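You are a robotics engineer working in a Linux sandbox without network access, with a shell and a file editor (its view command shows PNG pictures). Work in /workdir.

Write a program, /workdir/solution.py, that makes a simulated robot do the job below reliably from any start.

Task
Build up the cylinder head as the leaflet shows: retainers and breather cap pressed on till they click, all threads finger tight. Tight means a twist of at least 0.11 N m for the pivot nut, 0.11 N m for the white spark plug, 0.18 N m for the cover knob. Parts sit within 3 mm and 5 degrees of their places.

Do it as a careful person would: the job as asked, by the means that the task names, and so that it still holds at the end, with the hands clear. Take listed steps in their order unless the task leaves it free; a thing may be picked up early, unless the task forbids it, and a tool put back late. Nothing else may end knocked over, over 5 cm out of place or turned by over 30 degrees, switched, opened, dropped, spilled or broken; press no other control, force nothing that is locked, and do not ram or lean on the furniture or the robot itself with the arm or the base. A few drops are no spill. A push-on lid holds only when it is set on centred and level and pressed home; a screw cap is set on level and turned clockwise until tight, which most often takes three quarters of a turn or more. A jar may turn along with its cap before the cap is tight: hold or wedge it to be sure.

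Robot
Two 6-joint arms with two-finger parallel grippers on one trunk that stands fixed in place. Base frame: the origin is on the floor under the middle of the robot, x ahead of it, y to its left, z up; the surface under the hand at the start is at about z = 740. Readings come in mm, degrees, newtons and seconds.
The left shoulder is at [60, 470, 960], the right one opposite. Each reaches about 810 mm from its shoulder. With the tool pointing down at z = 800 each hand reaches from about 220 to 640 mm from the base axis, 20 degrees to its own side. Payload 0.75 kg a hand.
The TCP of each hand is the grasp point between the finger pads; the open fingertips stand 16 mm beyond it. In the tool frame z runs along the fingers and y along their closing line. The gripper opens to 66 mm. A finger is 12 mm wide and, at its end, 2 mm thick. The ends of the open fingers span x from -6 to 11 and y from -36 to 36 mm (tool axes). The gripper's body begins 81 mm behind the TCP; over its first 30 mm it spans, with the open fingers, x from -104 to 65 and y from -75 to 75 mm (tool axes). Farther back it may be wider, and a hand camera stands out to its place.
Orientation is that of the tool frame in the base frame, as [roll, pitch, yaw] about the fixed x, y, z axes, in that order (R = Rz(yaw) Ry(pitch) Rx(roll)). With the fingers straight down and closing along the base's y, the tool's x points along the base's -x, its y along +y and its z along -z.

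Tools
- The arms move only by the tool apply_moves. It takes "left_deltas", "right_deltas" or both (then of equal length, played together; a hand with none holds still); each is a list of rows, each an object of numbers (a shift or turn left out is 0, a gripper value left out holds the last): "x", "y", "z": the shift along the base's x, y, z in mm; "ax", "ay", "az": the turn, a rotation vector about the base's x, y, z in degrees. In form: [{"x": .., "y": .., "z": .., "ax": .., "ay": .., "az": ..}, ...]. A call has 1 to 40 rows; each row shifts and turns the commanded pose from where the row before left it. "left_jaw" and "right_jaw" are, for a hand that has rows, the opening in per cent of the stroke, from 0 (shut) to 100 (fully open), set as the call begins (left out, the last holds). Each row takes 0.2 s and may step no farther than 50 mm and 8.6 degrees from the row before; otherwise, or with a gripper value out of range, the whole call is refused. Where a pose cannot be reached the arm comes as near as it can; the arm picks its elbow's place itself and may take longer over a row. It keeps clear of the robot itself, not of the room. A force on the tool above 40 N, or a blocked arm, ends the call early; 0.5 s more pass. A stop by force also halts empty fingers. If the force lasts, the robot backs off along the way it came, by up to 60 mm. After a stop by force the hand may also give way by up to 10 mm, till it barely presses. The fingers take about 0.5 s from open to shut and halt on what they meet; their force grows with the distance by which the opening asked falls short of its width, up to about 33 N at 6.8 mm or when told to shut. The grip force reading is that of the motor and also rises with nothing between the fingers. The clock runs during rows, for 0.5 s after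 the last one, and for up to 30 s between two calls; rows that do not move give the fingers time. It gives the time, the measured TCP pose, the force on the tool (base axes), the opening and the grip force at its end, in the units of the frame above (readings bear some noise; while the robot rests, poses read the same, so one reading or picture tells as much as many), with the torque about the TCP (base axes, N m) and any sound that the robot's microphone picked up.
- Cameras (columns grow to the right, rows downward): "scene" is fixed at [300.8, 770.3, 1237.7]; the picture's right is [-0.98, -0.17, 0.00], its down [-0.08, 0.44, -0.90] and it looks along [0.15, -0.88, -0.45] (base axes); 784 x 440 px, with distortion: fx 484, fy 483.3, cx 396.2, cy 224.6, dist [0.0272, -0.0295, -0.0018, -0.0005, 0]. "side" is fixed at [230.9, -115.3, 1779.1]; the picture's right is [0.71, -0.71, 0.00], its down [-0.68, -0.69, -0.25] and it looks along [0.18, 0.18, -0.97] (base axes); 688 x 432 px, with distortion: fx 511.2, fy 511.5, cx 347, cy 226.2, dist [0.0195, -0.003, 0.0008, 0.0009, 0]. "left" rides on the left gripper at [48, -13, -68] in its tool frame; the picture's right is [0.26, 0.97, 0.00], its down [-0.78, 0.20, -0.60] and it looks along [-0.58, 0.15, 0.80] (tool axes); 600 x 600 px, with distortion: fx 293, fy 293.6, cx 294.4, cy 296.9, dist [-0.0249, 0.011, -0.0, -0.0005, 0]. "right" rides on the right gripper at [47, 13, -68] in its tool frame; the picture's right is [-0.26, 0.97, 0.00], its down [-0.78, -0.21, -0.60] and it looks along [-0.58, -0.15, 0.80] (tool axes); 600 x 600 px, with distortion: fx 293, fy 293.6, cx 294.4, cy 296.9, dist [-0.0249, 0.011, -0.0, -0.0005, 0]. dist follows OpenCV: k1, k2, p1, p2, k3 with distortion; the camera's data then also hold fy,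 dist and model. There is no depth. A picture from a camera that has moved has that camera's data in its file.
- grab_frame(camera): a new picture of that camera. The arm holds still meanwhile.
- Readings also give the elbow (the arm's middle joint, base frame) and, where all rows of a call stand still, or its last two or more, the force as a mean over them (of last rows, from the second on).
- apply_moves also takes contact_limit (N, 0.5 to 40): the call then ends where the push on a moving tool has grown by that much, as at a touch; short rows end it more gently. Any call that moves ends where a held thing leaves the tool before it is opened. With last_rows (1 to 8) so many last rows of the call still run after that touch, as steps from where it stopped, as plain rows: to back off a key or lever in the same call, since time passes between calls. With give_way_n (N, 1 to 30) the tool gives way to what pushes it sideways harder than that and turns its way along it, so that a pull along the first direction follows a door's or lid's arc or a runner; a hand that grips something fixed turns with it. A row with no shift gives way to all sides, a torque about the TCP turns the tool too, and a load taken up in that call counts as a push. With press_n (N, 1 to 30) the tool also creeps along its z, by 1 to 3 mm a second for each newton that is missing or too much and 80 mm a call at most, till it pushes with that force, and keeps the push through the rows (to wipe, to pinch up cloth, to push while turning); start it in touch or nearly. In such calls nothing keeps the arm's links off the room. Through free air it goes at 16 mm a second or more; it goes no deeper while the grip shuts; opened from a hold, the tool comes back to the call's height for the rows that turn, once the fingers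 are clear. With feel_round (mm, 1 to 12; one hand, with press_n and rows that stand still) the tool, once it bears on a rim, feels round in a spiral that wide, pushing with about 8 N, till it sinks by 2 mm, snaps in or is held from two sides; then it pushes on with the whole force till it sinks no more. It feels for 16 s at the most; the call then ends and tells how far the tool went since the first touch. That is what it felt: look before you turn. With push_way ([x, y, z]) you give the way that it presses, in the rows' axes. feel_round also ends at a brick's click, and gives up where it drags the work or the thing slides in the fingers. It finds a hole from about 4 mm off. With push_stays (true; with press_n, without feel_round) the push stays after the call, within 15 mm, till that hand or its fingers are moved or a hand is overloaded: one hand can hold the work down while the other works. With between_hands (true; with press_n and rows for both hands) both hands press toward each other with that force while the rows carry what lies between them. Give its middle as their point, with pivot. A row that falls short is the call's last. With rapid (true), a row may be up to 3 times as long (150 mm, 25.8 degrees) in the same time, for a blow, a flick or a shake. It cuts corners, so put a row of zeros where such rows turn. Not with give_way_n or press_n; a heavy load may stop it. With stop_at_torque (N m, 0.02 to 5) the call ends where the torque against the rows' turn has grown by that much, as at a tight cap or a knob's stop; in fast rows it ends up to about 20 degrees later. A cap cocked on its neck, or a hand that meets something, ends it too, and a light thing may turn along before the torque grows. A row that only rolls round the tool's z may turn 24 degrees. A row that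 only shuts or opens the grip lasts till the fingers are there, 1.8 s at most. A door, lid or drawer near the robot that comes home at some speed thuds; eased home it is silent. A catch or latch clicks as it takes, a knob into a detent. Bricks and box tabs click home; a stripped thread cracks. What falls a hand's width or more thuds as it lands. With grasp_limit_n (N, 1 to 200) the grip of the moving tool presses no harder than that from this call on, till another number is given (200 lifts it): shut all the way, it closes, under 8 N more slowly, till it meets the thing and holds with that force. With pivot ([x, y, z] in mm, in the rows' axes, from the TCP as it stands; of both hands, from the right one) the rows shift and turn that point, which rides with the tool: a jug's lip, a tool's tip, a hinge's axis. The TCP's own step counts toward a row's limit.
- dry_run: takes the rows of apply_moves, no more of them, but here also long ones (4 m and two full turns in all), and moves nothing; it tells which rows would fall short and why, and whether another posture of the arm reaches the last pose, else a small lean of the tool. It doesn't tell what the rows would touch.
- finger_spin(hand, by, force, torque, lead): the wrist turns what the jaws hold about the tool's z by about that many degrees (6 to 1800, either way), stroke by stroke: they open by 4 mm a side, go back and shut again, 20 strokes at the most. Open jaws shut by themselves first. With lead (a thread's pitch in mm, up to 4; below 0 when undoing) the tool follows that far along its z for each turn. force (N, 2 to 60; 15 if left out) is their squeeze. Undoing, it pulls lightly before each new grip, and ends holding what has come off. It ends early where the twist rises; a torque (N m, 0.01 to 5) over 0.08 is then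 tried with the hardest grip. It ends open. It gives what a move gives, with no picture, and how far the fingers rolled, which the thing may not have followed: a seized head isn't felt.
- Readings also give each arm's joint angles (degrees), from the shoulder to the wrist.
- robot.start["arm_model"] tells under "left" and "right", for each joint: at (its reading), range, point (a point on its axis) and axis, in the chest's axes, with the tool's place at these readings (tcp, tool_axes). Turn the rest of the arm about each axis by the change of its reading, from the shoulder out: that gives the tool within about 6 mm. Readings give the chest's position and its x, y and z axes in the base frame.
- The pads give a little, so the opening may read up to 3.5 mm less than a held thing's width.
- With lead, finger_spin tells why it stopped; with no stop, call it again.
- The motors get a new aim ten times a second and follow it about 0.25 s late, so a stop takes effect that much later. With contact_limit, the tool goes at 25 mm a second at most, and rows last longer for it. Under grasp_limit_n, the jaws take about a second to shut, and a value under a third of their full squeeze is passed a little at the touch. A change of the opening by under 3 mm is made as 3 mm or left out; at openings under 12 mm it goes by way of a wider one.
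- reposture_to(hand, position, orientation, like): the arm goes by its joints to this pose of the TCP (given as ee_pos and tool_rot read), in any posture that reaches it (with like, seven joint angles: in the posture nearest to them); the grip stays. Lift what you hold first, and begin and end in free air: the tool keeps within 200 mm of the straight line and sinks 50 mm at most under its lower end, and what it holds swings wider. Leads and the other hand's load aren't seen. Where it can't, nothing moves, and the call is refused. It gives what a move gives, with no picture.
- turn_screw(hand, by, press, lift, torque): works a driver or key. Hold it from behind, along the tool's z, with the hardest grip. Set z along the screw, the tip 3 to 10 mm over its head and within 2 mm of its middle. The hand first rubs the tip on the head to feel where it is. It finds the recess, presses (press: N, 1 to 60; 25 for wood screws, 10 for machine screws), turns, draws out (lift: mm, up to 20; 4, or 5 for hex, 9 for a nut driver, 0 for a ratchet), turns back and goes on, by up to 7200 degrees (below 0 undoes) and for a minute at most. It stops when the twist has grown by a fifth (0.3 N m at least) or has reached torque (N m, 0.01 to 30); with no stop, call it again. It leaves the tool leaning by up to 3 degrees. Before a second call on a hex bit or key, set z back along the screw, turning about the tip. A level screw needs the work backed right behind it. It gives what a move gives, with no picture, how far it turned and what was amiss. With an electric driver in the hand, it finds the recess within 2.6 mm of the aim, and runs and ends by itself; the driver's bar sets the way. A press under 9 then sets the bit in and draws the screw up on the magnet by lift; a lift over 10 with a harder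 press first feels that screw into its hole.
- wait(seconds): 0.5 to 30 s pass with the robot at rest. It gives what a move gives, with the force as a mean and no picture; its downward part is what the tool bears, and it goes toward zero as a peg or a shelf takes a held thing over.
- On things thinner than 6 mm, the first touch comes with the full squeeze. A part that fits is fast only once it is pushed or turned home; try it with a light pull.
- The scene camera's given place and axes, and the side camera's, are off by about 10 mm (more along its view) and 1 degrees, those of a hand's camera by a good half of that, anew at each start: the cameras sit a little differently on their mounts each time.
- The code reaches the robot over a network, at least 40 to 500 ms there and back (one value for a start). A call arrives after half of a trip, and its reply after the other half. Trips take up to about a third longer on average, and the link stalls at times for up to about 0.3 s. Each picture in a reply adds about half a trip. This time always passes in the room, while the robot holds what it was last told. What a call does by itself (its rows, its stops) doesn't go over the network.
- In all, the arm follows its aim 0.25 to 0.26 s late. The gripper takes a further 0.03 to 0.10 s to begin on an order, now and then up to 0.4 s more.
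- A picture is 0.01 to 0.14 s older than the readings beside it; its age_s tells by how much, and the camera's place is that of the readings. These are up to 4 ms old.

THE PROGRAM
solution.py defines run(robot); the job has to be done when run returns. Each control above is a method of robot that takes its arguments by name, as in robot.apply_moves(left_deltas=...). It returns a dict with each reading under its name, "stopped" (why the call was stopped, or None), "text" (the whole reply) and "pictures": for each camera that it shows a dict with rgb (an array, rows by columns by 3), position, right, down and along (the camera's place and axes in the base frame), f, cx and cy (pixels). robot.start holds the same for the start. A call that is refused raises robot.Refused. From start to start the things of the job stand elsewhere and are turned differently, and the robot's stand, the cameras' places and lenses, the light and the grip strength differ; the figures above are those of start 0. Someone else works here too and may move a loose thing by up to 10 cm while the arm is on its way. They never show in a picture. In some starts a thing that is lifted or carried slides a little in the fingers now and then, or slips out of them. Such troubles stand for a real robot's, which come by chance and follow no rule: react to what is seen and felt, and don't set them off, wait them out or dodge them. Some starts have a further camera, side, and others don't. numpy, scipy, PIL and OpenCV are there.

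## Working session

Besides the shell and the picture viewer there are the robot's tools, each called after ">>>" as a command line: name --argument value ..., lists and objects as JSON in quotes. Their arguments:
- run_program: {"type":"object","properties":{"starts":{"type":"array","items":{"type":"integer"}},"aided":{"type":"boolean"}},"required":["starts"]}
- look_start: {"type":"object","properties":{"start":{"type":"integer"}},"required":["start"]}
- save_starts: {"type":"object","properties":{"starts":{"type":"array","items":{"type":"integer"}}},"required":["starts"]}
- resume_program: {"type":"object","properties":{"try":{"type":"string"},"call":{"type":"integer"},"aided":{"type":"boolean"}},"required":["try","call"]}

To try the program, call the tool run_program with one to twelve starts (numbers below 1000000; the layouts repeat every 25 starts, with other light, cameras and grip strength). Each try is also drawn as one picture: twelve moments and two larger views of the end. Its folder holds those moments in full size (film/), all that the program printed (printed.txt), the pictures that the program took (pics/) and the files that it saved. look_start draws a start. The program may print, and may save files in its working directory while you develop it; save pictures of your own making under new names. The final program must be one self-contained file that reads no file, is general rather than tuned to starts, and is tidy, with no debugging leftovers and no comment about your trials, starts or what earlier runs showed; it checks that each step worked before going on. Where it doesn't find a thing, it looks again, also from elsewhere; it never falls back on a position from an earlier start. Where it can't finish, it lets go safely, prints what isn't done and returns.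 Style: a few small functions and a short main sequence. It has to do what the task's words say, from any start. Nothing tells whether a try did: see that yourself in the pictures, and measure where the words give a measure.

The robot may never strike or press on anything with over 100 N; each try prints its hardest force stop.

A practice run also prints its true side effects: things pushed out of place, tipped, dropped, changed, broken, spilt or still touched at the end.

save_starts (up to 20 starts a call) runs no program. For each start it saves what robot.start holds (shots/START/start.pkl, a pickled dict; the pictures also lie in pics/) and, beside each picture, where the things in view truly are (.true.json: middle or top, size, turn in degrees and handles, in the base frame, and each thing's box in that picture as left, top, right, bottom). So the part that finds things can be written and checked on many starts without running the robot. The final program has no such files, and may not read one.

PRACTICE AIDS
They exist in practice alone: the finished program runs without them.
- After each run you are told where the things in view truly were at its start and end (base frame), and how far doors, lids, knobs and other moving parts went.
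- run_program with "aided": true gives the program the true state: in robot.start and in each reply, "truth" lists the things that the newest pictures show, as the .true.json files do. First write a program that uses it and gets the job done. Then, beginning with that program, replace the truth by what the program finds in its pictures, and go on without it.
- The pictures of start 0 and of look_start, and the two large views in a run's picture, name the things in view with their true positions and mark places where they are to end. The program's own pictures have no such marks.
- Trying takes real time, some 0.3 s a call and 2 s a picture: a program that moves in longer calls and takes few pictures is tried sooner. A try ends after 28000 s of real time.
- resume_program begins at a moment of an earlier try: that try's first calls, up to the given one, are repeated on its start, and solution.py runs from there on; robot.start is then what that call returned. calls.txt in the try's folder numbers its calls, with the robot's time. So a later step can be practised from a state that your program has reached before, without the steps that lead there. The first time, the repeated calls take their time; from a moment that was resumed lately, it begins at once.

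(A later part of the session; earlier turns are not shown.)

```bash
cd /workdir && cat src/plan.py
```

```text
from arm import *

# ---------------------------------------------------------------- choosing grips

HOVER, STEEPEST = 50, 56
AWKWARD = 50    # cost of a grasp from which it is worth moving the board
ASTRAY = 43     # how far from its place the board may be left
# The tool's pose in the part's frame as the fingers come, and when they have squared the part up.
Grasp = namedtuple("Grasp", "tool hold width gap fee")
Ends = namedtuple("Ends", "poses fees lift lean final turning", defaults=[False])     # where a part may be let go
Plan = namedtuple("Plan", "cost arm start grasp ends", defaults=(np.inf, None, None, None, None))


def leaning(frame, lean, spot=PAD):
    """The tool pointing down a frame's z, with a spot of it at the origin; a positive lean lowers the camera."""
    return frame @ pose(rotation=turn(-lean * Y) @ DOWN) @ pose(-spot)


def spun(frame, count=24):
    """A pose turned step by step clockwise round its z."""
    return np.array([frame @ pose(rotation=turn(-360 * k / count * Z)) for k in range(count)])


def span(kind, tools, margin):
    """How wide the fingers must be, at each of these poses in the part's frame, to keep a margin from it."""
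    skin = kind.shape.skin[:, :3]
    x, y, z = apply_each(inv(tools), np.vstack([skin[::1 + len(skin) // 700], kind.hull])).transpose(2, 0, 1)
    back = (15 - z).clip(0)
    swept = (z < 15 + margin) & (x > -1.3 - 0.36 * back - margin) & (x < 8.4 + 0.19 * back + margin) & (np.abs(y) < 45)
    return 2 * (np.where(swept, np.abs(y) - 0.1 * back, 0).max(1) + margin)


@cache
def grasps(kind, askew=False):
    """The ways to take a part in which both fingers bite, and touch it only where they should; as one Grasp of arrays."""
    leans = np.array([leaning(np.eye(4), lean, PAD + back * Z) for back in (0, 2.2, 4.5) for lean in range(-180, 180, 9)])
    slants = (0, 10, -10, 20, -20, 32, -32, 46, -46, 60, -60)
    skews = list(itertools.product(slants[:5], [0], slants) if kind.turns < 3 else itertools.product(slants, [0], [0]))
    found = []
    for grip in kind.grips:
        holds = grip.frame @ leans
        snug = np.flatnonzero(span(kind, holds, 0) < grip.width + 4)
        pads = np.array([[(x, side * (grip.width / 2 - 3), z) for x in (0, 3.5, 7) for z in (13.8, 11)] for side in (1, -1)])
        for skew in skews if askew else skews[:1]:
            tools = grip.frame @ pose(rotation=turn(skew)) @ leans[snug]
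            bite = np.max([depth_outside(kind.shape.solids, apply_each(tools, pad)).min(1) for pad in pads], 0)
            gaps = span(kind, tools, 1.5).clip(grip.width + 3)
            fees = grip.fee + 50 * np.tanh(norm(skew) / 45) ** 2 + abs(skew[0]) / 3 + np.take((0, 3, 9), snug // 40) + 12 * (bite + 1).clip(0)
            for k, more in itertools.product(np.flatnonzero((bite < 0.3) & (gaps < STROKE - 4)), (9, 4)):
                found.append((tools[k], holds[snug[k]], grip.width, min(gaps[k] + more, STROKE), fees[k]))
    return Grasp(*map(np.array, zip(*found)))


def strain(arm, tools, lift=HOVER, lean=STEEPEST):
    """How awkward each pose is for the arm, which must be able to rise from it and may lean that far."""
    costs, tilt = np.full(len(tools), np.inf), angle(tools[:, :3, 2], -Z)
    k = np.flatnonzero((tilt < lean + 0.5) & (norm(tools[:, :3, 3] - HAND * tools[:, :3, 2] - arm.cal.base()[:3, 3], axis=1) < 620))
    if len(k):
        q, high = arm.joints(np.vstack([tools[k], lifted(tools[k], lift)])).reshape(2, -1, 6)
        free = allowed(q, 5) & allowed(high, 3) & (np.abs(q - high).max(1) < 50)
        k, q, elbow = k[free], q[free], np.minimum(q, high + 6)[free, 2]
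        overhead = angle(tools[k, :3, :3] @ (PAD - arm.mount[:3, 3]), -Z)
        costs[k] = (np.maximum(50 - elbow, 0) / 12) ** 2 + (q[:, 3] / 70) ** 2 + (26 / q[:, 4]) ** 4 + (q[:, 5] / 130) ** 4
        costs[k] += 25 * (tools[k, 2, :3] @ arm.mount[:3, 2] > 0.15)    # the camera would see no fixtures
        costs[k] += (tilt[k] / 22) ** 2 + 3 * np.exp(-(overhead / 15) ** 2) + np.abs(q - arm.q).sum(1) / 150 + 6 * np.sin(q @ arm.whim) ** 2
    return costs


def cramp(relief, tools, gaps):
    """How near the hand comes to things on its way down to each of these poses."""
    points, ways = apply_each(tools, finger_points(gaps)), unit(Z - tools[:, 2, 1:2] * tools[:, :3, 1])[:, None]
    body = np.minimum(relief.room(apply_each(tools, BODY)), relief.room(apply_each(tools, HOUSING.corners) + HOVER * ways))
    touch = relief.room(points)
    finger = np.min([relief.room(points + height * ways) for height in (6, 15, 40)], 0)
    cost = 40 / body.clip(1) ** 1.4 + 8 / finger.clip(0.5) + 20 * (0.4 - touch).clip(0)
    return np.where((body >= 3) & (touch >= -1.5) & (finger >= 0) & (points[..., 2] > floor_height(points)).all(1), cost, np.inf)


def cheapest(arm, relief, tools, gap, fees=0, lift=HOVER, lean=STEEPEST, limit=np.inf):
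    """The cost and the number of the best of these poses of the tool, if that is under the limit."""
    costs, best = fees + strain(arm, tools, lift, lean), (limit, None)
    for batch in np.array_split(np.argsort(costs), range(20, len(costs), 200)):
        batch = batch[costs[batch] + 1.5 < best[0]]
        if not len(batch):
            break
        best = min(best, *zip(costs[batch] + cramp(relief, tools[batch], gap), batch), key=lambda found: found[0])
    return best if best[1] is not None else (np.inf, None)


def giving(arm, relief, ends, hold, width, limit=np.inf):
    """The cost and the number of the best end; a part that gets a first turn there has to go on through the next three."""
    tools = ends.poses @ hold
    onward = sum(np.roll(strain(arm, tools, 0), -k) for k in (1, 2, 3)) / 6 if ends.turning else 0
    return cheapest(arm, relief, tools, width + 5, ends.fees + onward, ends.lift, ends.lean, limit)


def takings(arm, relief, part, grasp):
    """The cost, the part's pose and the grasp's number for each way in which the arm can take it, the cheap ones first."""
    starts, count = part.kind.alike(part.pose), len(grasp.fee)
    tools = (starts[:, None] @ grasp.tool).reshape(-1, 4, 4)
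    costs, ready = strain(arm, tools) + np.tile(grasp.fee, len(starts)), []
    order = np.argsort(costs)[:np.isfinite(costs).sum()]
    for n in range(0, len(order), 400):
        batch, bound = order[n:n + 400], costs[order[n + 400]] + 1.5 if n + 400 < len(order) else np.inf
        ready = sorted([*ready, *zip(costs[batch] + cramp(relief, tools[batch], grasp.gap[batch % count]), batch)])
        yield from ((cost, starts[k // count], k % count) for cost, k in ready if cost < bound)
        ready = [(cost, k) for cost, k in ready if bound <= cost < np.inf]


def goal_ends(part):
    """The poses from which a part settles into its place."""
    kind = part.kind
    poses = spun(part.seat(), 24 if kind.turns > 2 else kind.turns)
    if kind is GASKET:      # no finger fits between it and the lip, so its far side is set down and the near one let fall
        poses = poses @ pose(Z - 0.5 * X) @ about(-44 * X, -11 * Y)
    return Ends(poses, np.zeros(1), kind.clear + 15 - kind.loose, kind.lean, True, kind is NUT)


def free_spots(arms, relief, kind):
    """A few bare spots of the board: those that suit both arms, and those that suit each."""
    spots = np.mgrid[-160:101:10, -335:336:10, 0:1].reshape(3, -1).T * 1.0
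    taken = relief.tops[1].reshape(relief.SIZE) > 0.5
    room = cv2.distanceTransform(np.uint8(~taken), cv2.DIST_L2, 5)[tuple(relief.cells(spots).T)] * relief.CELL
    free = (room > kind.breadth / 2 + 20) & (np.abs(spots[:, :2] - BOARD_MIDDLE) < np.divide(BOARD_SIZE, 2) - 15 - kind.size / 6).all(1)
    spots, crowding = spots[free, :2], np.maximum(kind.size / 2 + 35 - room[free], 0)
    reach = [np.abs(norm(spots - arm.cal.base()[:2, 3], axis=1) - 430) + 2 * crowding for arm in arms]
    chosen = []
    for cost, count in zip([np.max(reach, 0), *reach], (4, 6, 8)):
        for spot in spots[np.argsort(cost)]:
            if len(chosen) < count and all(norm(spot - other) > 50 for other in chosen):
                chosen.append(spot)
    return chosen


def aside_ends(arms, scene, part):
    """The poses in which a part may be set aside, each with the cost of bringing it from there to its place."""
    kind, relief, goal = part.kind, scene.relief(part), goal_ends(part)
    rests = [rest for rest in kind.rests if angle(rest[:, 2], Z) < 130 and (rest is kind.rests[0] or angle(part.pose[:3, 2], Z) > 55)]
    stands = [(spot, turn(yaw * Z), rest) for spot in free_spots(arms, relief, kind) for yaw in range(0, 360, 30) for rest in rests]
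    hulls = [apply(resting(kind, spot[None], (yaw @ rest)[None])[0][0], kind.hull) for spot, yaw, rest in stands]
    stands = [stand for stand, hull in zip(stands, hulls) if hull[:, 2].min() < 1 and relief.room(hull + 9 * Z) >= 4.5]
    if not stands:
        raise Setback("there is no free spot on the board")
    spots, yaws, rests = map(np.array, zip(*stands))

    def poses(tilt):
        frames = resting(kind, spots, yaws @ turn(tilt) @ rests)[0]
        return (frames[:, None] @ kind.alike(np.eye(4))).reshape(-1, 4, 4)

    settled, onward, plain = poses(0 * X), 100 + angle(rests[:, :, 2], Z), grasps(kind)
    for arm, (_, hold, width, gap, fee) in itertools.product(arms, list(zip(*plain))[::2]):
        cost = fee + giving(arm, relief, goal, hold, width)[0]
        if cost < np.inf:
            tools = settled @ hold
            low = apply_each(tools, np.vstack([finger_points(gap)[:8], HOUSING.corners - 5 * Z]))[..., 2].min(1) < 0.3
            onward = np.minimum(onward, cost + np.where(low, np.inf, strain(arm, tools)).reshape(len(spots), -1).min(1))
    tilts = np.unique([share * kind.topple * axis for share in (-1, -0.5, 0, 0.5, 1) for axis in (X, 1.5 * Y * (kind is ROCKER))], axis=0)
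    unsteady = np.where((rests == kind.rests[0]).all((1, 2)), 1 / 4, 5)
    fees = [np.repeat(onward + unsteady * norm(tilt), len(settled) // len(spots)) for tilt in tilts]
    return Ends(np.vstack([poses(tilt) for tilt in tilts]), np.concatenate(fees) + 14, 45, STEEPEST, False)


def plain_ends(arm, scene):
    """The poses of the held part with the hand upright over a bare spot, as low as it can go."""
    kind = arm.held.kind
    height = np.vstack([finger_points(arm.gap), apply(arm.hold, kind.hull)])[:, 2].max() + 1.5
    tools = [spun(pose((*spot, height))) @ pose(rotation=DOWN) for spot in free_spots([arm], scene.relief(arm.held), kind)]
    return Ends(np.reshape(tools, (-1, 4, 4)) @ arm.hold, 0, 45, STEEPEST, False)


def transfer(arms, scene, part, ends, grasp, best=Plan()):
    """The best plan for taking the part to one of the ends."""
    before, after = scene.relief(), scene.relief(part)
    for arm in arms:
        tried = set()
        for cost, start, k in takings(arm, before, part, grasp):
            if cost + ends.fees.min() + 1.5 >= best.cost or len(tried) > 150:
                break
            if grasp.hold[k].tobytes() not in tried:
                tried.add(grasp.hold[k].tobytes())
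                cost += giving(arm, after, ends, grasp.hold[k], grasp.width[k], best.cost - cost)[0]
                best = Plan(cost, arm, start, Grasp(*[column[k] for column in grasp]), ends) if cost < best.cost else best
    return best


def choose(arms, scene, part):
    """Straight to its place if that goes well, or else by way of a spot on the board."""
    plan = transfer(arms, scene, part, goal_ends(part), grasps(part.kind))
    if plan.cost > 32:
        plan = transfer(arms, scene, part, goal_ends(part), grasps(part.kind, True), plan)
        with suppress(Setback):
            plan = transfer(arms, scene, part, aside_ends(arms, scene, part), grasps(part.kind, True), plan)
    if plan.arm is None:
        scene.refute(part)
        raise Setback("no hand can take the " + part.kind.name)
    return plan


def approach(arms, relief, tools, gap, fees=0):
    """The better arm for these poses of the tool, and its best one."""
    cost, k, arm = min(((*cheapest(arm, relief, tools, gap, fees, lift=40), arm) for arm in arms), key=lambda found: found[0])
    return (arm, tools[k]) if cost < np.inf else (None, None)


def stations(arm, point, distances, leans, aside):
    """Poses of the tool that have a point in view, that far aside of the picture's middle; and where the camera then is from there."""
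    spots = [apply(arm.mount, distance * unit((0, -aside, 1))) * (1, 0, 1) for distance in distances]
    tools = np.vstack([leaning(spun(pose(point)), lean, spot) for spot in spots for lean in leans])
    return tools, apply_each(tools, arm.mount[None, :3, 3])[:, 0] - point


def screened(solids, point, eyes):
    return np.any([behind(solid, point, eyes) for solid in solids], 0)


def vantage(arms, scene, point, distance, side=None):
    """An arm and a pose from which its camera has a good view of a point, past the fingers, and from that side if one is given."""
    tools, sights = stations(arms[0], point, [distance], (0, 12, 24, 36), 0.36)
    fees = 20 * screened(scene.obstacles(), point + 12 * Z, point + sights) + (0 if side is None else (angle(sights, side) / 12) ** 2)
    return approach(arms, scene.relief(), tools, STROKE, fees)


def outlook(arm, rest):
    """A pose from which the idle arm sees the other's load come down to its rest: from another side, and well clear of it."""
    worker, part = arm.mate, arm.mate.held
    entry = lifted(rest, part.kind.ledge - part.kind.loose)
    point, hand = apply(entry, part.kind.middle), worker.bodies()
    tools, sights = stations(arm, point, (185, 230, 285), (12, 27, 42), 0.2)
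    swept = [faces(np.vstack([body + (rest - worker.load)[:3, 3], body + 35 * Z])) for body in hand]
    clear = depth_outside(swept, apply_each(tools, np.vstack([BODY, finger_points(STROKE)]))).min(1) > 25
    clear &= angle(sights * (1, 1, 0), (arm.cal.base()[:3, 3] - point) * (1, 1, 0)) < 80
    screens = [faces(body + (entry - worker.load)[:3, 3]) for body in hand] + arm.scene.obstacles(part)
    probes = apply(entry, part.kind.hull[::len(part.kind.hull) // 15])
    fees = 30 * np.mean([screened(screens, probe, point + sights) for probe in probes], 0) + norm(sights, axis=1) / 15
    eye, level = (worker.tool @ worker.mount - worker.load)[:3, 3] - part.kind.middle, (1, 1, not part.kind.slender)
    fees += (14 + 12 * part.kind.slender) * (unit(sights * level) @ unit(eye * level)) ** 2 + 10 * unit(sights)[:, 2] ** 2
    _, k = cheapest(arm, arm.scene.relief(part), tools, STROKE, np.where(clear, fees, np.inf), lift=20, lean=70)
    return None if k is None else tools[k]


def stroke(arms, scene, part):
    """An arm, and poses of its tool in the part's frame that turn it clockwise as far as goes well."""
    (_, height, width), relief, options = part.kind.thread, scene.relief(part), [(np.inf, None, None)]
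    for arm, lean in itertools.product(arms, range(0, 37, 6)):
        tools = leaning(spun(pose(height * Z)), lean)
        placed = pose(part.goal[:3, 3], part.pose[:3, :3]) @ tools
        costs, q = strain(arm, placed, 40) + cramp(relief, placed, 1.16 * width + 7) + lean / 6, arm.joints(placed)
        for first, count in itertools.product(range(24), (4, 8, 12, 16)):
            span = (first + np.arange(count + 1)) % 24
            if np.abs(np.diff(q[span], axis=0)).max() < 40:
                options.append((costs[span].mean() + 40 / count, arm, tools[span]))
    cost, arm, tools = min(options, key=lambda option: option[0])
    if arm is None:
        raise Setback("no hand can turn the " + part.kind.name)
    return arm, tools


def hardship(arms, scene, part, shift=np.zeros(3)):
    """The cost of taking a part when its turn comes, were the board shifted by that much."""
    arms, scene, n = [copy.copy(arm) for arm in arms], copy.copy(scene), scene.parts.index(part)
    scene.parts = [copy.copy(other) for other in scene.parts]
    for earlier in scene.parts[:n]:
        earlier.pose = earlier.goal
    scene.follow(pose(shift))
    for arm in arms:
        arm.cal = copy.copy(arm.cal)
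        arm.cal.follow(pose(shift))
    relief, cost = scene.relief(), 4 * AWKWARD
    for askew, arm in itertools.product((False, True), arms):
        if cost > AWKWARD / 2:
            cost = min(cost, next(takings(arm, relief, scene.parts[n], grasps(part.kind, askew)), [cost])[0])
    return cost


def handle(arm, scene, way):
    """The cost and pose of the hand's best hold on the head for drawing it that way, the width there, and the tight part it holds, if any."""
    rockers, nuts = ([part for part in scene.parts if part.kind is kind] for kind in (ROCKER, NUT))
    spots = [(nut.goal[:3, 3] + (0.5 + 6 * rocker.placed) * Z, 8, None) for rocker, nut in zip(rockers, nuts) if not nut.placed]
    tight = [part for part in scene.parts if part.kind.thread and part.done]
    spots = spots or [((part.goal @ part.kind.grips[0].frame)[:3, 3], part.kind.grips[0].width, part) for part in tight[-1:]]
    skews, relief, options = np.arange(-30, 31, 10), scene.relief(), [(np.inf, None, None, None)]
    for spot, width, part in spots:
        tools = np.array([leaning(pose(spot, turn((bearing(way) + side + skew) * Z)), lean)
                          for skew in skews for side in (90, -90) for lean in range(-45, 46, 9)])
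        cost, k = cheapest(arm, relief, tools, width + 14, np.repeat((skews / 10) ** 2, len(tools) // len(skews)), lift=40)
        options += [(cost, tools[k], width, part)] if k is not None else []
    return min(options, key=lambda option: option[0])


def best_draw(arms, scene, parts):
    """An arm and a shift of the board by which these parts get easier to take, or the board nearer its place; None if none helps.

    An arm is strong enough only toward its shoulder and away from it.
    """
    options = [(0, None, np.zeros(3))]
    for arm, swing in itertools.product(arms, (0, 12, -10)):
        way = turn(swing * Z) @ unit((arm.cal.base()[:3, 3] - 18 * X) * (1, 1, 0))
        fee = 5 + abs(swing) / 5 + handle(arm, scene, way)[0] / 3
        for shift in np.outer((28, 40, 60, 85, 110, 145, -25, -45, -70, -110), way):
            board, stray = plate(BOARD_SIZE, 0, 0, BOARD_MIDDLE) + shift, shift - scene.home[:3, 3]
            if stray[0] < 5 and stray[1] > min(-32, stray[0] / 2) and norm(stray) < 160 and depth_outside([faces(scene.deck)], board).min() > -20:
                options.append((fee, arm, shift))
    best = np.inf, None, None
    for fee, arm, shift in options:
        stray = norm(shift - scene.home[:3, 3])
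        fee += stray / 8 + 50 * (stray > ASTRAY)
        if fee + 8 * len(parts) < best[0] and (cost := fee + sum(hardship(arms, scene, part, shift) for part in parts)) < best[0]:
            best = cost, arm, shift
    return best[1:]
```

```bash
cd /workdir && cat src/arm.py src/kin.py
```

```text
from find import *

# ---------------------------------------------------------------- moving and looking

SLACK = np.array([0.22, 0.6, 0.42, 0.08, 0.05, 0.17])
STIFFNESS = np.array([43, 265, 227, 10, 37, 10])
JOG = np.array([0, 0, 0, 0, 0, 3])  # a brief roll makes the arm take up the smallest of steps
PAD = np.array([3.5, 0, 10])


class Setback(Exception):
    """A step went otherwise than planned."""


def sag(q):
    return np.array([0, -norm(forward(q)[:2, 3]) / 445, -0.6 * np.sin(np.radians(q[1] + q[2])), 0, 0, 0])


def slab(profile, half_width):
    return np.array([(x, y, z) for x, z in profile for y in (-half_width, half_width)], float)


HOUSING = Shape([slab([(-19, -81), (19, -81), (-19, -106), (19, -106)], 76),
                 slab([(19, -84), (54, -81), (65, -92), (54, -103), (19, -100)], 26),
                 slab([(-32, -100), (32, -100), (-32, -225), (32, -225)], 32),
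                 slab([(-32, -122), (-102, -104), (-120, -132), (-32, -160)], 27)], step=9)
BODY = np.vstack([HOUSING.corners, HOUSING.rows[:, :3], HOUSING.skin[HOUSING.skin[:, 5] > -0.5, :3]])
FINGER_RINGS = np.array([fingers(0, length)[0][4:] for length in (0, 0.15, 0.3, 0.5, 0.75, 1, 1.3, 1.6, 1.9, 2.2)])
FINGER = np.vstack([*FINGER_RINGS, *(FINGER_RINGS + np.roll(FINGER_RINGS, 1, 1)) / 2])


def finger_points(gap):
    """Points all over both fingers, tips first, for one gap or for each of several."""
    one = FINGER + np.multiply.outer(gap, [Y / 2])
    return np.stack([one, one * (1, -1, 1)], -2).reshape(*np.shape(gap), -1, 3)


def away(tool):
    """The steepest way up that passes between the fingers."""
    return unit(Z - tool[2, 1] * tool[:3, 1])


def raised(q, rise):
    """Joints with the wrist that much higher, and drawn in where the reach ends."""
    tool = forward(q)
    wrist = tool[:3, 3] - HAND * tool[:3, 2] + rise * Z
    out = norm(wrist[:2])
    wrist[:2] *= min(out - 0.25 * rise, np.sqrt(max(590 ** 2 - wrist[2] ** 2, 0))) / out
    high = inverse(pose(wrist + HAND * tool[:3, 2], tool[:3, :3]))
    return np.r_[high[:3], q[3], np.clip(q[4] + (q - high)[1:3].sum() * (abs(q[3]) < 45), *LIMITS[4]), q[5]]


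def rows_needed(first, last):
    """How many even steps of the joints keep each step of the tool within a row's limits."""
    marks = [forward(q) for q in np.linspace(first, last, 7)]
    ways = [inv(a) @ b for a, b in zip(marks, marks[1:])]
    return max(np.abs(last - first).sum() / 14, *(6 * max(norm(way[:3, 3]) / 38, norm(turn_vector(way)) / 6.8) for way in ways))


class Arm:
    """One arm and its camera. Poses are in the work frame; `hold` is that of the held part in the tool's."""

    def __init__(self, robot, side):
        self.robot, self.side, start = robot, side, robot.start
        self.shoulder = np.round(np.add(start["chest position"], start["arm_model"][side]["point"][1]))
        self.held, self.parked, self.clicks, self.whim, self.sight = None, False, 0, np.zeros(6), 1
        self.read(start)
        self.aim, self.bias, self.command = self.q, np.zeros(6), None
        self.mount = inv(pose(self.shoulder) @ forward(self.q)) @ Picture(start["pictures"][side]).pose

    def set_out(self, work, scene, mate):
        self.scene, self.mate, self.cal = scene, mate, Calibration(pose(-self.shoulder) @ work, self.mount)
        self.anchor()

    def read(self, reply):
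        roll, pitch, yaw = reply[self.side + "_tool_rot"]
        q = inverse(pose(reply[self.side + "_ee_pos"] - self.shoulder, turn(yaw * Z) @ turn(pitch * Y) @ turn(roll * X)))
        told = np.array(reply[self.side + "_joint angles"])[[0, 1, 3, 4, 5, 6]]
        told = told * ((-1, 1, 1, -1, 1, -1) if self.side == "left" else 1)
        self.q = told if np.abs(q - told).max() > 0.5 else q
        self.gap, self.reply = reply[self.side + "_finger_gap"], reply
        self.listen(reply)

    def listen(self, reply):
        heard = str(reply.get("heard"))
        self.clicks += heard.count("snap") + heard.count("click") - heard.count("pop")

    @property
    def tool(self):
        return self.cal.tool(self.q)

    @property
    def load(self):
        """The pose of the held part."""
        return self.tool @ self.hold

    def bodies(self):
        """The corners of the fingers, the pieces of the hand and the forearm."""
        tool, upper = self.tool, self.cal.base() @ pose(rotation=turn(self.q[0] * Z) @ turn((self.q[1] + BEND) * Y))
        forearm = np.vstack([post(38, -38, 38, sides=6) + end for end in (apply(upper, UPPER * Z), apply(tool, -HAND * Z))])
        return [apply(tool, corners) for corners in (*fingers(self.gap, 2.2, 0.5), *HOUSING.bodies)] + [forearm]

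    def joints(self, tools):
        """The readings at which the tool truly has these poses."""
        return inverse(inv(self.cal.base()) @ tools) - self.cal.offset()

    def call(self, name, **arguments):
        try:
            self.read(getattr(self.robot, name)(**arguments))
        except self.robot.Refused as refusal:
            raise Setback(str(refusal)) from None
        return self.reply["stopped"]

    def anchor(self):
        """Moves are relative to a commanded pose that no reading shows; this sets it to a known one."""
        self.aim, self.command = self.q, forward(self.q + sag(self.q) + self.bias)
        turns = Rotation.from_matrix(self.command[:3, :3]).as_euler("xyz", degrees=True)
        self.call("reposture_to", hand=self.side, position=list(self.command[:3, 3] + self.shoulder),
                  orientation=list(turns), like=self.reply[self.side + "_joint angles"])

    def move(self, path, pace=1.0, pause=0, rest=1, jaw=None, push=np.zeros(6), learn=0.4, **options):
        """Run through joint targets, leading each joint by its friction's slack, and at last by `push`.

        The share `learn` of what the joints then fall short is put down to sag and not to a touch.
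        """
        start, here, aims = self.q, self.q, [self.aim]
        for n, q in enumerate(path):
            q = q + push * (n == len(path) - 1)
            first, last = aims[-1], q + np.sign(q - here) * (np.abs(q - here) > 0.04) * SLACK
            count = int(rows_needed(first, last) / pace) + 1
            aims += [first + (last - first) * (k + 1) / count for k in range(count)]
            here = q
        if len(path) and np.abs(aims[-1] - aims[-2]).max() < 2 and learn:
            aims.insert(-1, aims[-1] + JOG)
        poses = [self.command] + [forward(q + sag(q) + self.bias) for q in aims[1:]]
        steps = [np.r_[(b - a)[:3, 3], turn_vector(b @ inv(a))] for a, b in zip(poses, poses[1:])]
        rows = [{}] * pause + [dict(zip(("x", "y", "z", "ax", "ay", "az"), map(float, row))) for row in steps] + [{}] * rest
        if jaw is not None:
            options[self.side + "_jaw"] = float(np.clip(100 * jaw / STROKE, 0, 100))
        if pace > 1:
            options["rapid"] = True
        for k in range(0, len(rows), 40):
            if stop := self.call("apply_moves", **{self.side + "_deltas": rows[k:k + 40]}, **options):
                self.anchor()
                raise Setback(stop)
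        self.aim, self.command = aims[-1], poses[-1]
        stirred = np.where(np.abs(self.q - start) > 0.05, 1, 0.5)
        self.bias = np.clip(self.bias + learn * stirred * np.clip(here - self.q, -1, 1), -1, 1)

    def grip(self, gap):
        self.move([], rest=3, jaw=gap, learn=0)

    def relax(self):
        """Stop pressing on whatever the hand touches."""
        if (np.abs(self.aim - self.q) - SLACK).max() > 0.3:
            self.move([self.q], learn=0)

    def lean_on(self, force, point):
        """How far each joint must be aimed beyond its place for a point of the tool to push with this force."""
        here = apply(self.tool, point)
        levers = [(apply(self.cal.tool(self.q + np.degrees(1e-3) * e), point) - here) for e in np.eye(6)]
        return np.degrees(np.array(levers) @ force / STIFFNESS)

    def steer(self, goal, point=PAD, leeway=1.0):
        """Joint targets that bring a point of the tool to its place, sparing the large, sticky joints."""
        def miss(q):
            tool = self.cal.tool(q)
            return np.r_[apply(tool, point) - apply(goal, point), turn_vector(tool @ inv(goal))] / (0.2, 0.2, leeway / 2, 0.6, 0.6, 0.6)

        exact, options = self.through([goal], point)[0], []
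        rate = np.transpose([(miss(exact + 0.1 * e) - miss(exact)) * 10 for e in np.eye(6)])
        for large in itertools.product((False, True), repeat=3):
            free = np.r_[large, True, True, True]
            q = np.where(free, exact, self.q)
            q[free] -= np.linalg.solve(rate[:, free].T @ rate[:, free] + np.eye(free.sum()) / 4, rate[:, free].T @ rate @ (q - exact))
            options.append((norm(rate @ (q - exact)) ** 2 + free @ (5, 2, 8, 0, 0, 0), q))
        return min(options, key=lambda option: option[0])[1]

    def through(self, tools, point=PAD):
        """Joint targets for these poses; where a joint ends or would swing round, the tool leans a little about the point."""
        def miss(q):
            now = self.cal.tool(q)
            return np.r_[apply(now - tool, point), turn_vector(now @ inv(tool)), (q - path[-1]) / 25]

        path = [self.q.clip(*LIMITS.T)]
        for tool, q in zip(tools, self.joints(np.array(tools))):
            if not allowed(q) or np.abs(q - path[-1]).max() > 50:
                q = least_squares(miss, path[-1], bounds=LIMITS.T, max_nfev=30).x
                if norm(miss(q)[:6]) > 6:
                    raise Setback("a pose is out of reach")
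            path.append(q)
        return np.array(path[1:])

    def line(self, goal):
        """Joint targets along the straight way to a pose."""
        start = self.tool
        shift, spin = (goal - start)[:3, 3], turn_vector(goal @ inv(start))
        count = int(max(norm(shift) / 20, norm(spin) / 6)) + 1
        return self.through([pose(start[:3, 3] + t * shift, turn(t * spin) @ start[:3, :3]) for t in np.arange(1, count + 1) / count])

    def reach(self, goal, point=PAD, leeway=1.0, **options):
        """Go straight to a pose, with care for where that point of the tool ends."""
        self.move([*self.line(goal)[:-1], self.steer(goal, point, leeway)], **options)

    def rise(self, height):
        """Up from the work, making sure that the hand does get there."""
        goal = lifted(self.tool, height, Z if self.held else away(self.tool))
        for _ in range(3):
            self.move(self.line(goal) if allowed(self.joints(goal)) else [raised(self.q, height)], learn=0.6)
            if (goal - self.tool)[2, 3] < 8:
                return
        raise Setback("the hand does not come free")

    def travel(self, goal, jaw=None):
        """Go to joint angles by the lowest way that keeps clear of the room and of the other arm."""
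        points = np.vstack([BODY, finger_points(self.gap if jaw is None else jaw)])
        if self.held:
            points = np.vstack([points, apply(self.hold, np.vstack([self.held.kind.hull, self.held.kind.hull[::4] * Z]))])
        solids = self.scene.obstacles(self.held) + [faces(body) for body in self.mate.bodies()]

        def room(q):
            return depth_outside(solids, apply(self.cal.tool(q), points)).min()

        for caution in (1, 0.4, 0.1):
            if room(self.q) < 5 / caution:
                self.rise(40)
            need = caution * max(1, min(22, room(self.q) - 3, room(goal) - 3))
            for up, down in sorted(itertools.product((0, 40, 80, 130, 190, 260), repeat=2), key=sum):
                path = [raised(self.q, up)] * (up > 0) + [raised(goal, down)] * (down > 0) + [goal]
                legs = zip([self.q] + path, path)
                if all(room(a + t * (b - a)) > need for a, b in legs for t in np.linspace(1, 0, int(np.abs(b - a).max() / 2) + 2)):
                    return self.move(path, pause=3 * (jaw is not None and abs(jaw - self.gap) > 3), jaw=jaw, rest=2, learn=0.2)
        raise Setback("there is no free way")

    def park(self):
        self.travel(np.array([-10 * np.sign(self.shoulder[1]), -25, 125, 0, 70, 0]))
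        self.parked = True

    def wake(self):
        self.cal.loosen(2 * self.parked)
        self.parked = False

    def snap(self):
        reply = self.robot.grab_frame(camera=self.side)
        picture = Picture(reply["pictures"][self.side])
        self.listen(reply)
        q = inverse(pose(-self.shoulder) @ picture.pose @ inv(self.mount))
        if np.abs(q - self.q).max() < 2:
            self.q = q
        self.cal.travel(self.q)
        return picture

    def orient(self, picture):
        """Correct the calibration from the fixtures in a picture; where they fit poorly, the board may have shifted."""
        def frame_of(state):
            return inv(self.cal.tool(self.q, state) @ self.cal.seat(state))

        loose = copy.copy(self.cal)
        self.cal.loosen(0.1)
        share = self.cal.learn(picture, self.scene.fixtures, frame_of)
        if share < np.clip(self.sight - 0.08, 0.5, 0.65):
            loose.loosen(8)
            if (other := loose.learn(picture, self.scene.fixtures, frame_of)) > max(0.62, share + 0.1):
                self.cal, share = loose, other
        self.sight = picture.share = share

    def frame(self, picture):
        """Note in a picture where the camera and the hands are."""
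        if self.held:
            self.held.pose = self.load
        bodies = self.bodies()[:2] + ([] if self.mate.parked else self.mate.bodies())
        picture.pose, picture.hands = self.tool @ self.cal.seat(), [faces(body) for body in bodies]

    def look(self, part=None, fit_fingers=False):
        """A picture for seeing that part; its pose is fitted to the fixtures in it."""
        picture = self.snap()
        if fit_fingers:
            self.cal.learn(picture, finger_outline(self.gap), lambda state: inv(self.cal.seat(state)), 0.82)
        self.frame(picture)
        picture.blind = moved(picture.hands + self.scene.part_solids(), inv(picture.pose))
        self.orient(picture)
        self.frame(picture)
        self.scene.screen(picture, part)
        note("look", self, picture, part)  # dev
        return picture

    def looks(self, part):
        """That picture, and the other hand's too if it is watching."""
        pictures = [arm.look(part) for arm in (self, self.mate) if not arm.parked]
        return pictures[:1] + [picture for picture in pictures[1:] if picture.share > 0.5]
from world import *

# ---------------------------------------------------------------- the arms' build

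UPPER, FORE, HAND, BEND = 305.86, 300.0, 199.7, 11.236
LIMITS = np.array([(-170, 170), (-100, 66), (16, 170), (-165, 165), (10, 121), (-170, 170)])
DOWN = np.diag([-1.0, 1, -1])
STROKE = 66.0
FINGER_TIP = np.array([(-1.32, -0.1, 14.7), (8.43, 0.04, 15), (8.28, 1.9, 15), (-1.3, 1.9, 14.7)])
FINGER_ROOT = np.array([(-13.83, 3.4, -20), (15.03, 3.85, -20), (15.3, 17.28, -20), (-13.8, 17.3, -20)])


def forward(q):
    """The tool's pose, from the shoulder, at these joint angles."""
    waist = turn(q[0] * Z)
    fore = waist @ turn((q[1] + q[2]) * Y)
    tool = fore @ turn(q[3] * Z) @ turn(q[4] * Y) @ turn(q[5] * Z)
    return pose(UPPER * waist @ turn((q[1] + BEND) * Y) @ Z + FORE * fore @ Z + HAND * tool @ Z, tool)


def inverse(tool):
    """Joint angles for poses from the shoulder; beyond reach the elbow is dead straight, which is past its limit."""
    x, y, z = np.moveaxis(tool[..., :3, 3] - HAND * tool[..., :3, 2], -1, 0)
    elbow = np.arccos(np.clip((x * x + y * y + z * z - UPPER ** 2 - FORE ** 2) / (2 * UPPER * FORE), -1, 1))
    waist, upper = np.arctan2(y, x), np.arctan2(np.hypot(x, y), z) - np.arctan2(FORE * np.sin(elbow), UPPER + FORE * np.cos(elbow))
    m = Rotation.from_euler("yz", np.stack([upper + elbow, waist], -1)).inv().as_matrix() @ tool[..., :3, :3]
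    wrist = np.arctan2(m[..., 1, 2], m[..., 0, 2]), np.arccos(m[..., 2, 2].clip(-1, 1)), np.arctan2(m[..., 2, 1], -m[..., 2, 0])
    return np.degrees(np.stack([waist, upper, elbow, *wrist], -1)) + (0, -BEND, BEND, 0, 0, 0)


def allowed(q, margin=0):
    margin = margin * np.array([1, 0.5, 1, 1, 1, 1])
    return ((LIMITS[:, 0] + margin < q) & (q < LIMITS[:, 1] - margin)).all(-1)


def fingers(gap, length=1.0, margin=0.0):
    """Corners of both fingers; `length` 1 reaches 35 mm back from the tips."""
    corners = np.vstack([FINGER_TIP, FINGER_TIP + length * (FINGER_ROOT - FINGER_TIP)])
    corners = corners + margin * np.array([(-1, -1, 1), (1, -1, 1), (1, 1, 1), (-1, 1, 1)] * 2)
    return [(corners + gap / 2 * Y) * (1, s, 1) for s in (1, -1)]


def finger_outline(gap):
    pairs = ((0, 4), (0, 1), (2, 6))
    return Shape([], lines=[finger[[a, b]] for finger in fingers(gap, 0.9) for a, b in pairs], step=1.0)


class Calibration:
    """Kalman filter of what one arm's readings leave out.

    State: the work's place and turn (4), the camera's seat (6), steady (6) and passing (6) joint errors.
    """

    PRIOR = np.r_[25, 25, 3, 3, 5, 5, 8, 0.7, 0.7, 0.7, 1.5, 1, 1, 3, 2.5, 4, np.zeros(6)]
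    PLAY = np.array([0.1, 0.12, 0.12, 0.25, 0.25, 0.3])

    def __init__(self, work, mount):
        self.work, self.mount, self.q = work, mount, None
        self.state, self.spread = np.zeros(22), np.diag(self.PRIOR ** 2)

    def base(self, state=None):
        """The shoulder's pose in the work frame."""
        s = self.state if state is None else state
        return inv(self.work @ pose(s[:3], turn(s[3] * Z)))

    def offset(self, state=None):
        s = self.state if state is None else state
        return s[10:16] + s[16:]

    def tool(self, q, state=None):
        return self.base(state) @ forward(q + self.offset(state))

    def seat(self, state=None):
        return self.mount @ nudge((self.state if state is None else state)[4:10])

    def travel(self, q):
        """The passing errors fade as the joints move."""
        way = 1e3 if self.q is None else np.abs(q - self.q) + 0.1 * np.abs(q - self.q).max()
        keep = np.r_[np.ones(16), np.exp(-(way + 0.3) / 12) * np.ones(6)]
        self.q, self.state = q, self.state * keep
        self.spread = keep[:, None] * self.spread * keep + np.diag((1 - keep ** 2) * np.r_[np.zeros(16), self.PLAY] ** 2)

    def follow(self, motion):
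        """The board has made this motion."""
        self.work = inv(self.base()) @ motion @ self.base() @ self.work

    def loosen(self, mm):
        """The board may have shifted by about that much."""
        self.spread = self.spread + np.diag(np.r_[mm, mm, 0, mm / 4, np.zeros(18)] ** 2)

    def learn(self, picture, shape, frame_of, least=0):
        """Correct the state from a shape that stands at frame_of(state) before the camera.

        Gives the share of it that was found, or a half where too little of it is in view.
        """
        root = np.linalg.cholesky(self.spread + 1e-9 * np.eye(22))
        views, x, fits = [(picture, shape)], np.zeros(22), []

        def place(x):
            return [frame_of(self.state + root @ x)]

        found = list(linearise(views, place, x))
        if not found or len(found[0][1]) < 40:
            return 0.5
        doubt = np.median(norm(found[0][4], axis=(1, 2)))
        for attempt in range(4 if doubt > 10 else 1):
            if doubt > 4:
                x = search(views, place, x, np.geomspace(doubt, 3, int(doubt ** 0.4) + 7), attempt)
            fits.append(fit(views, place, x, (7, 4, 2, 2)))
            if fits[-1][2] > max(least, 0.65):
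                break
        x, information, share = max(fits, key=lambda result: result[2])
        if share > max(least, np.interp(doubt, (6, 15), (0.45, 0.62))):
            self.state, self.spread = self.state + root @ x, root @ inv(information) @ root.T
        return share
```

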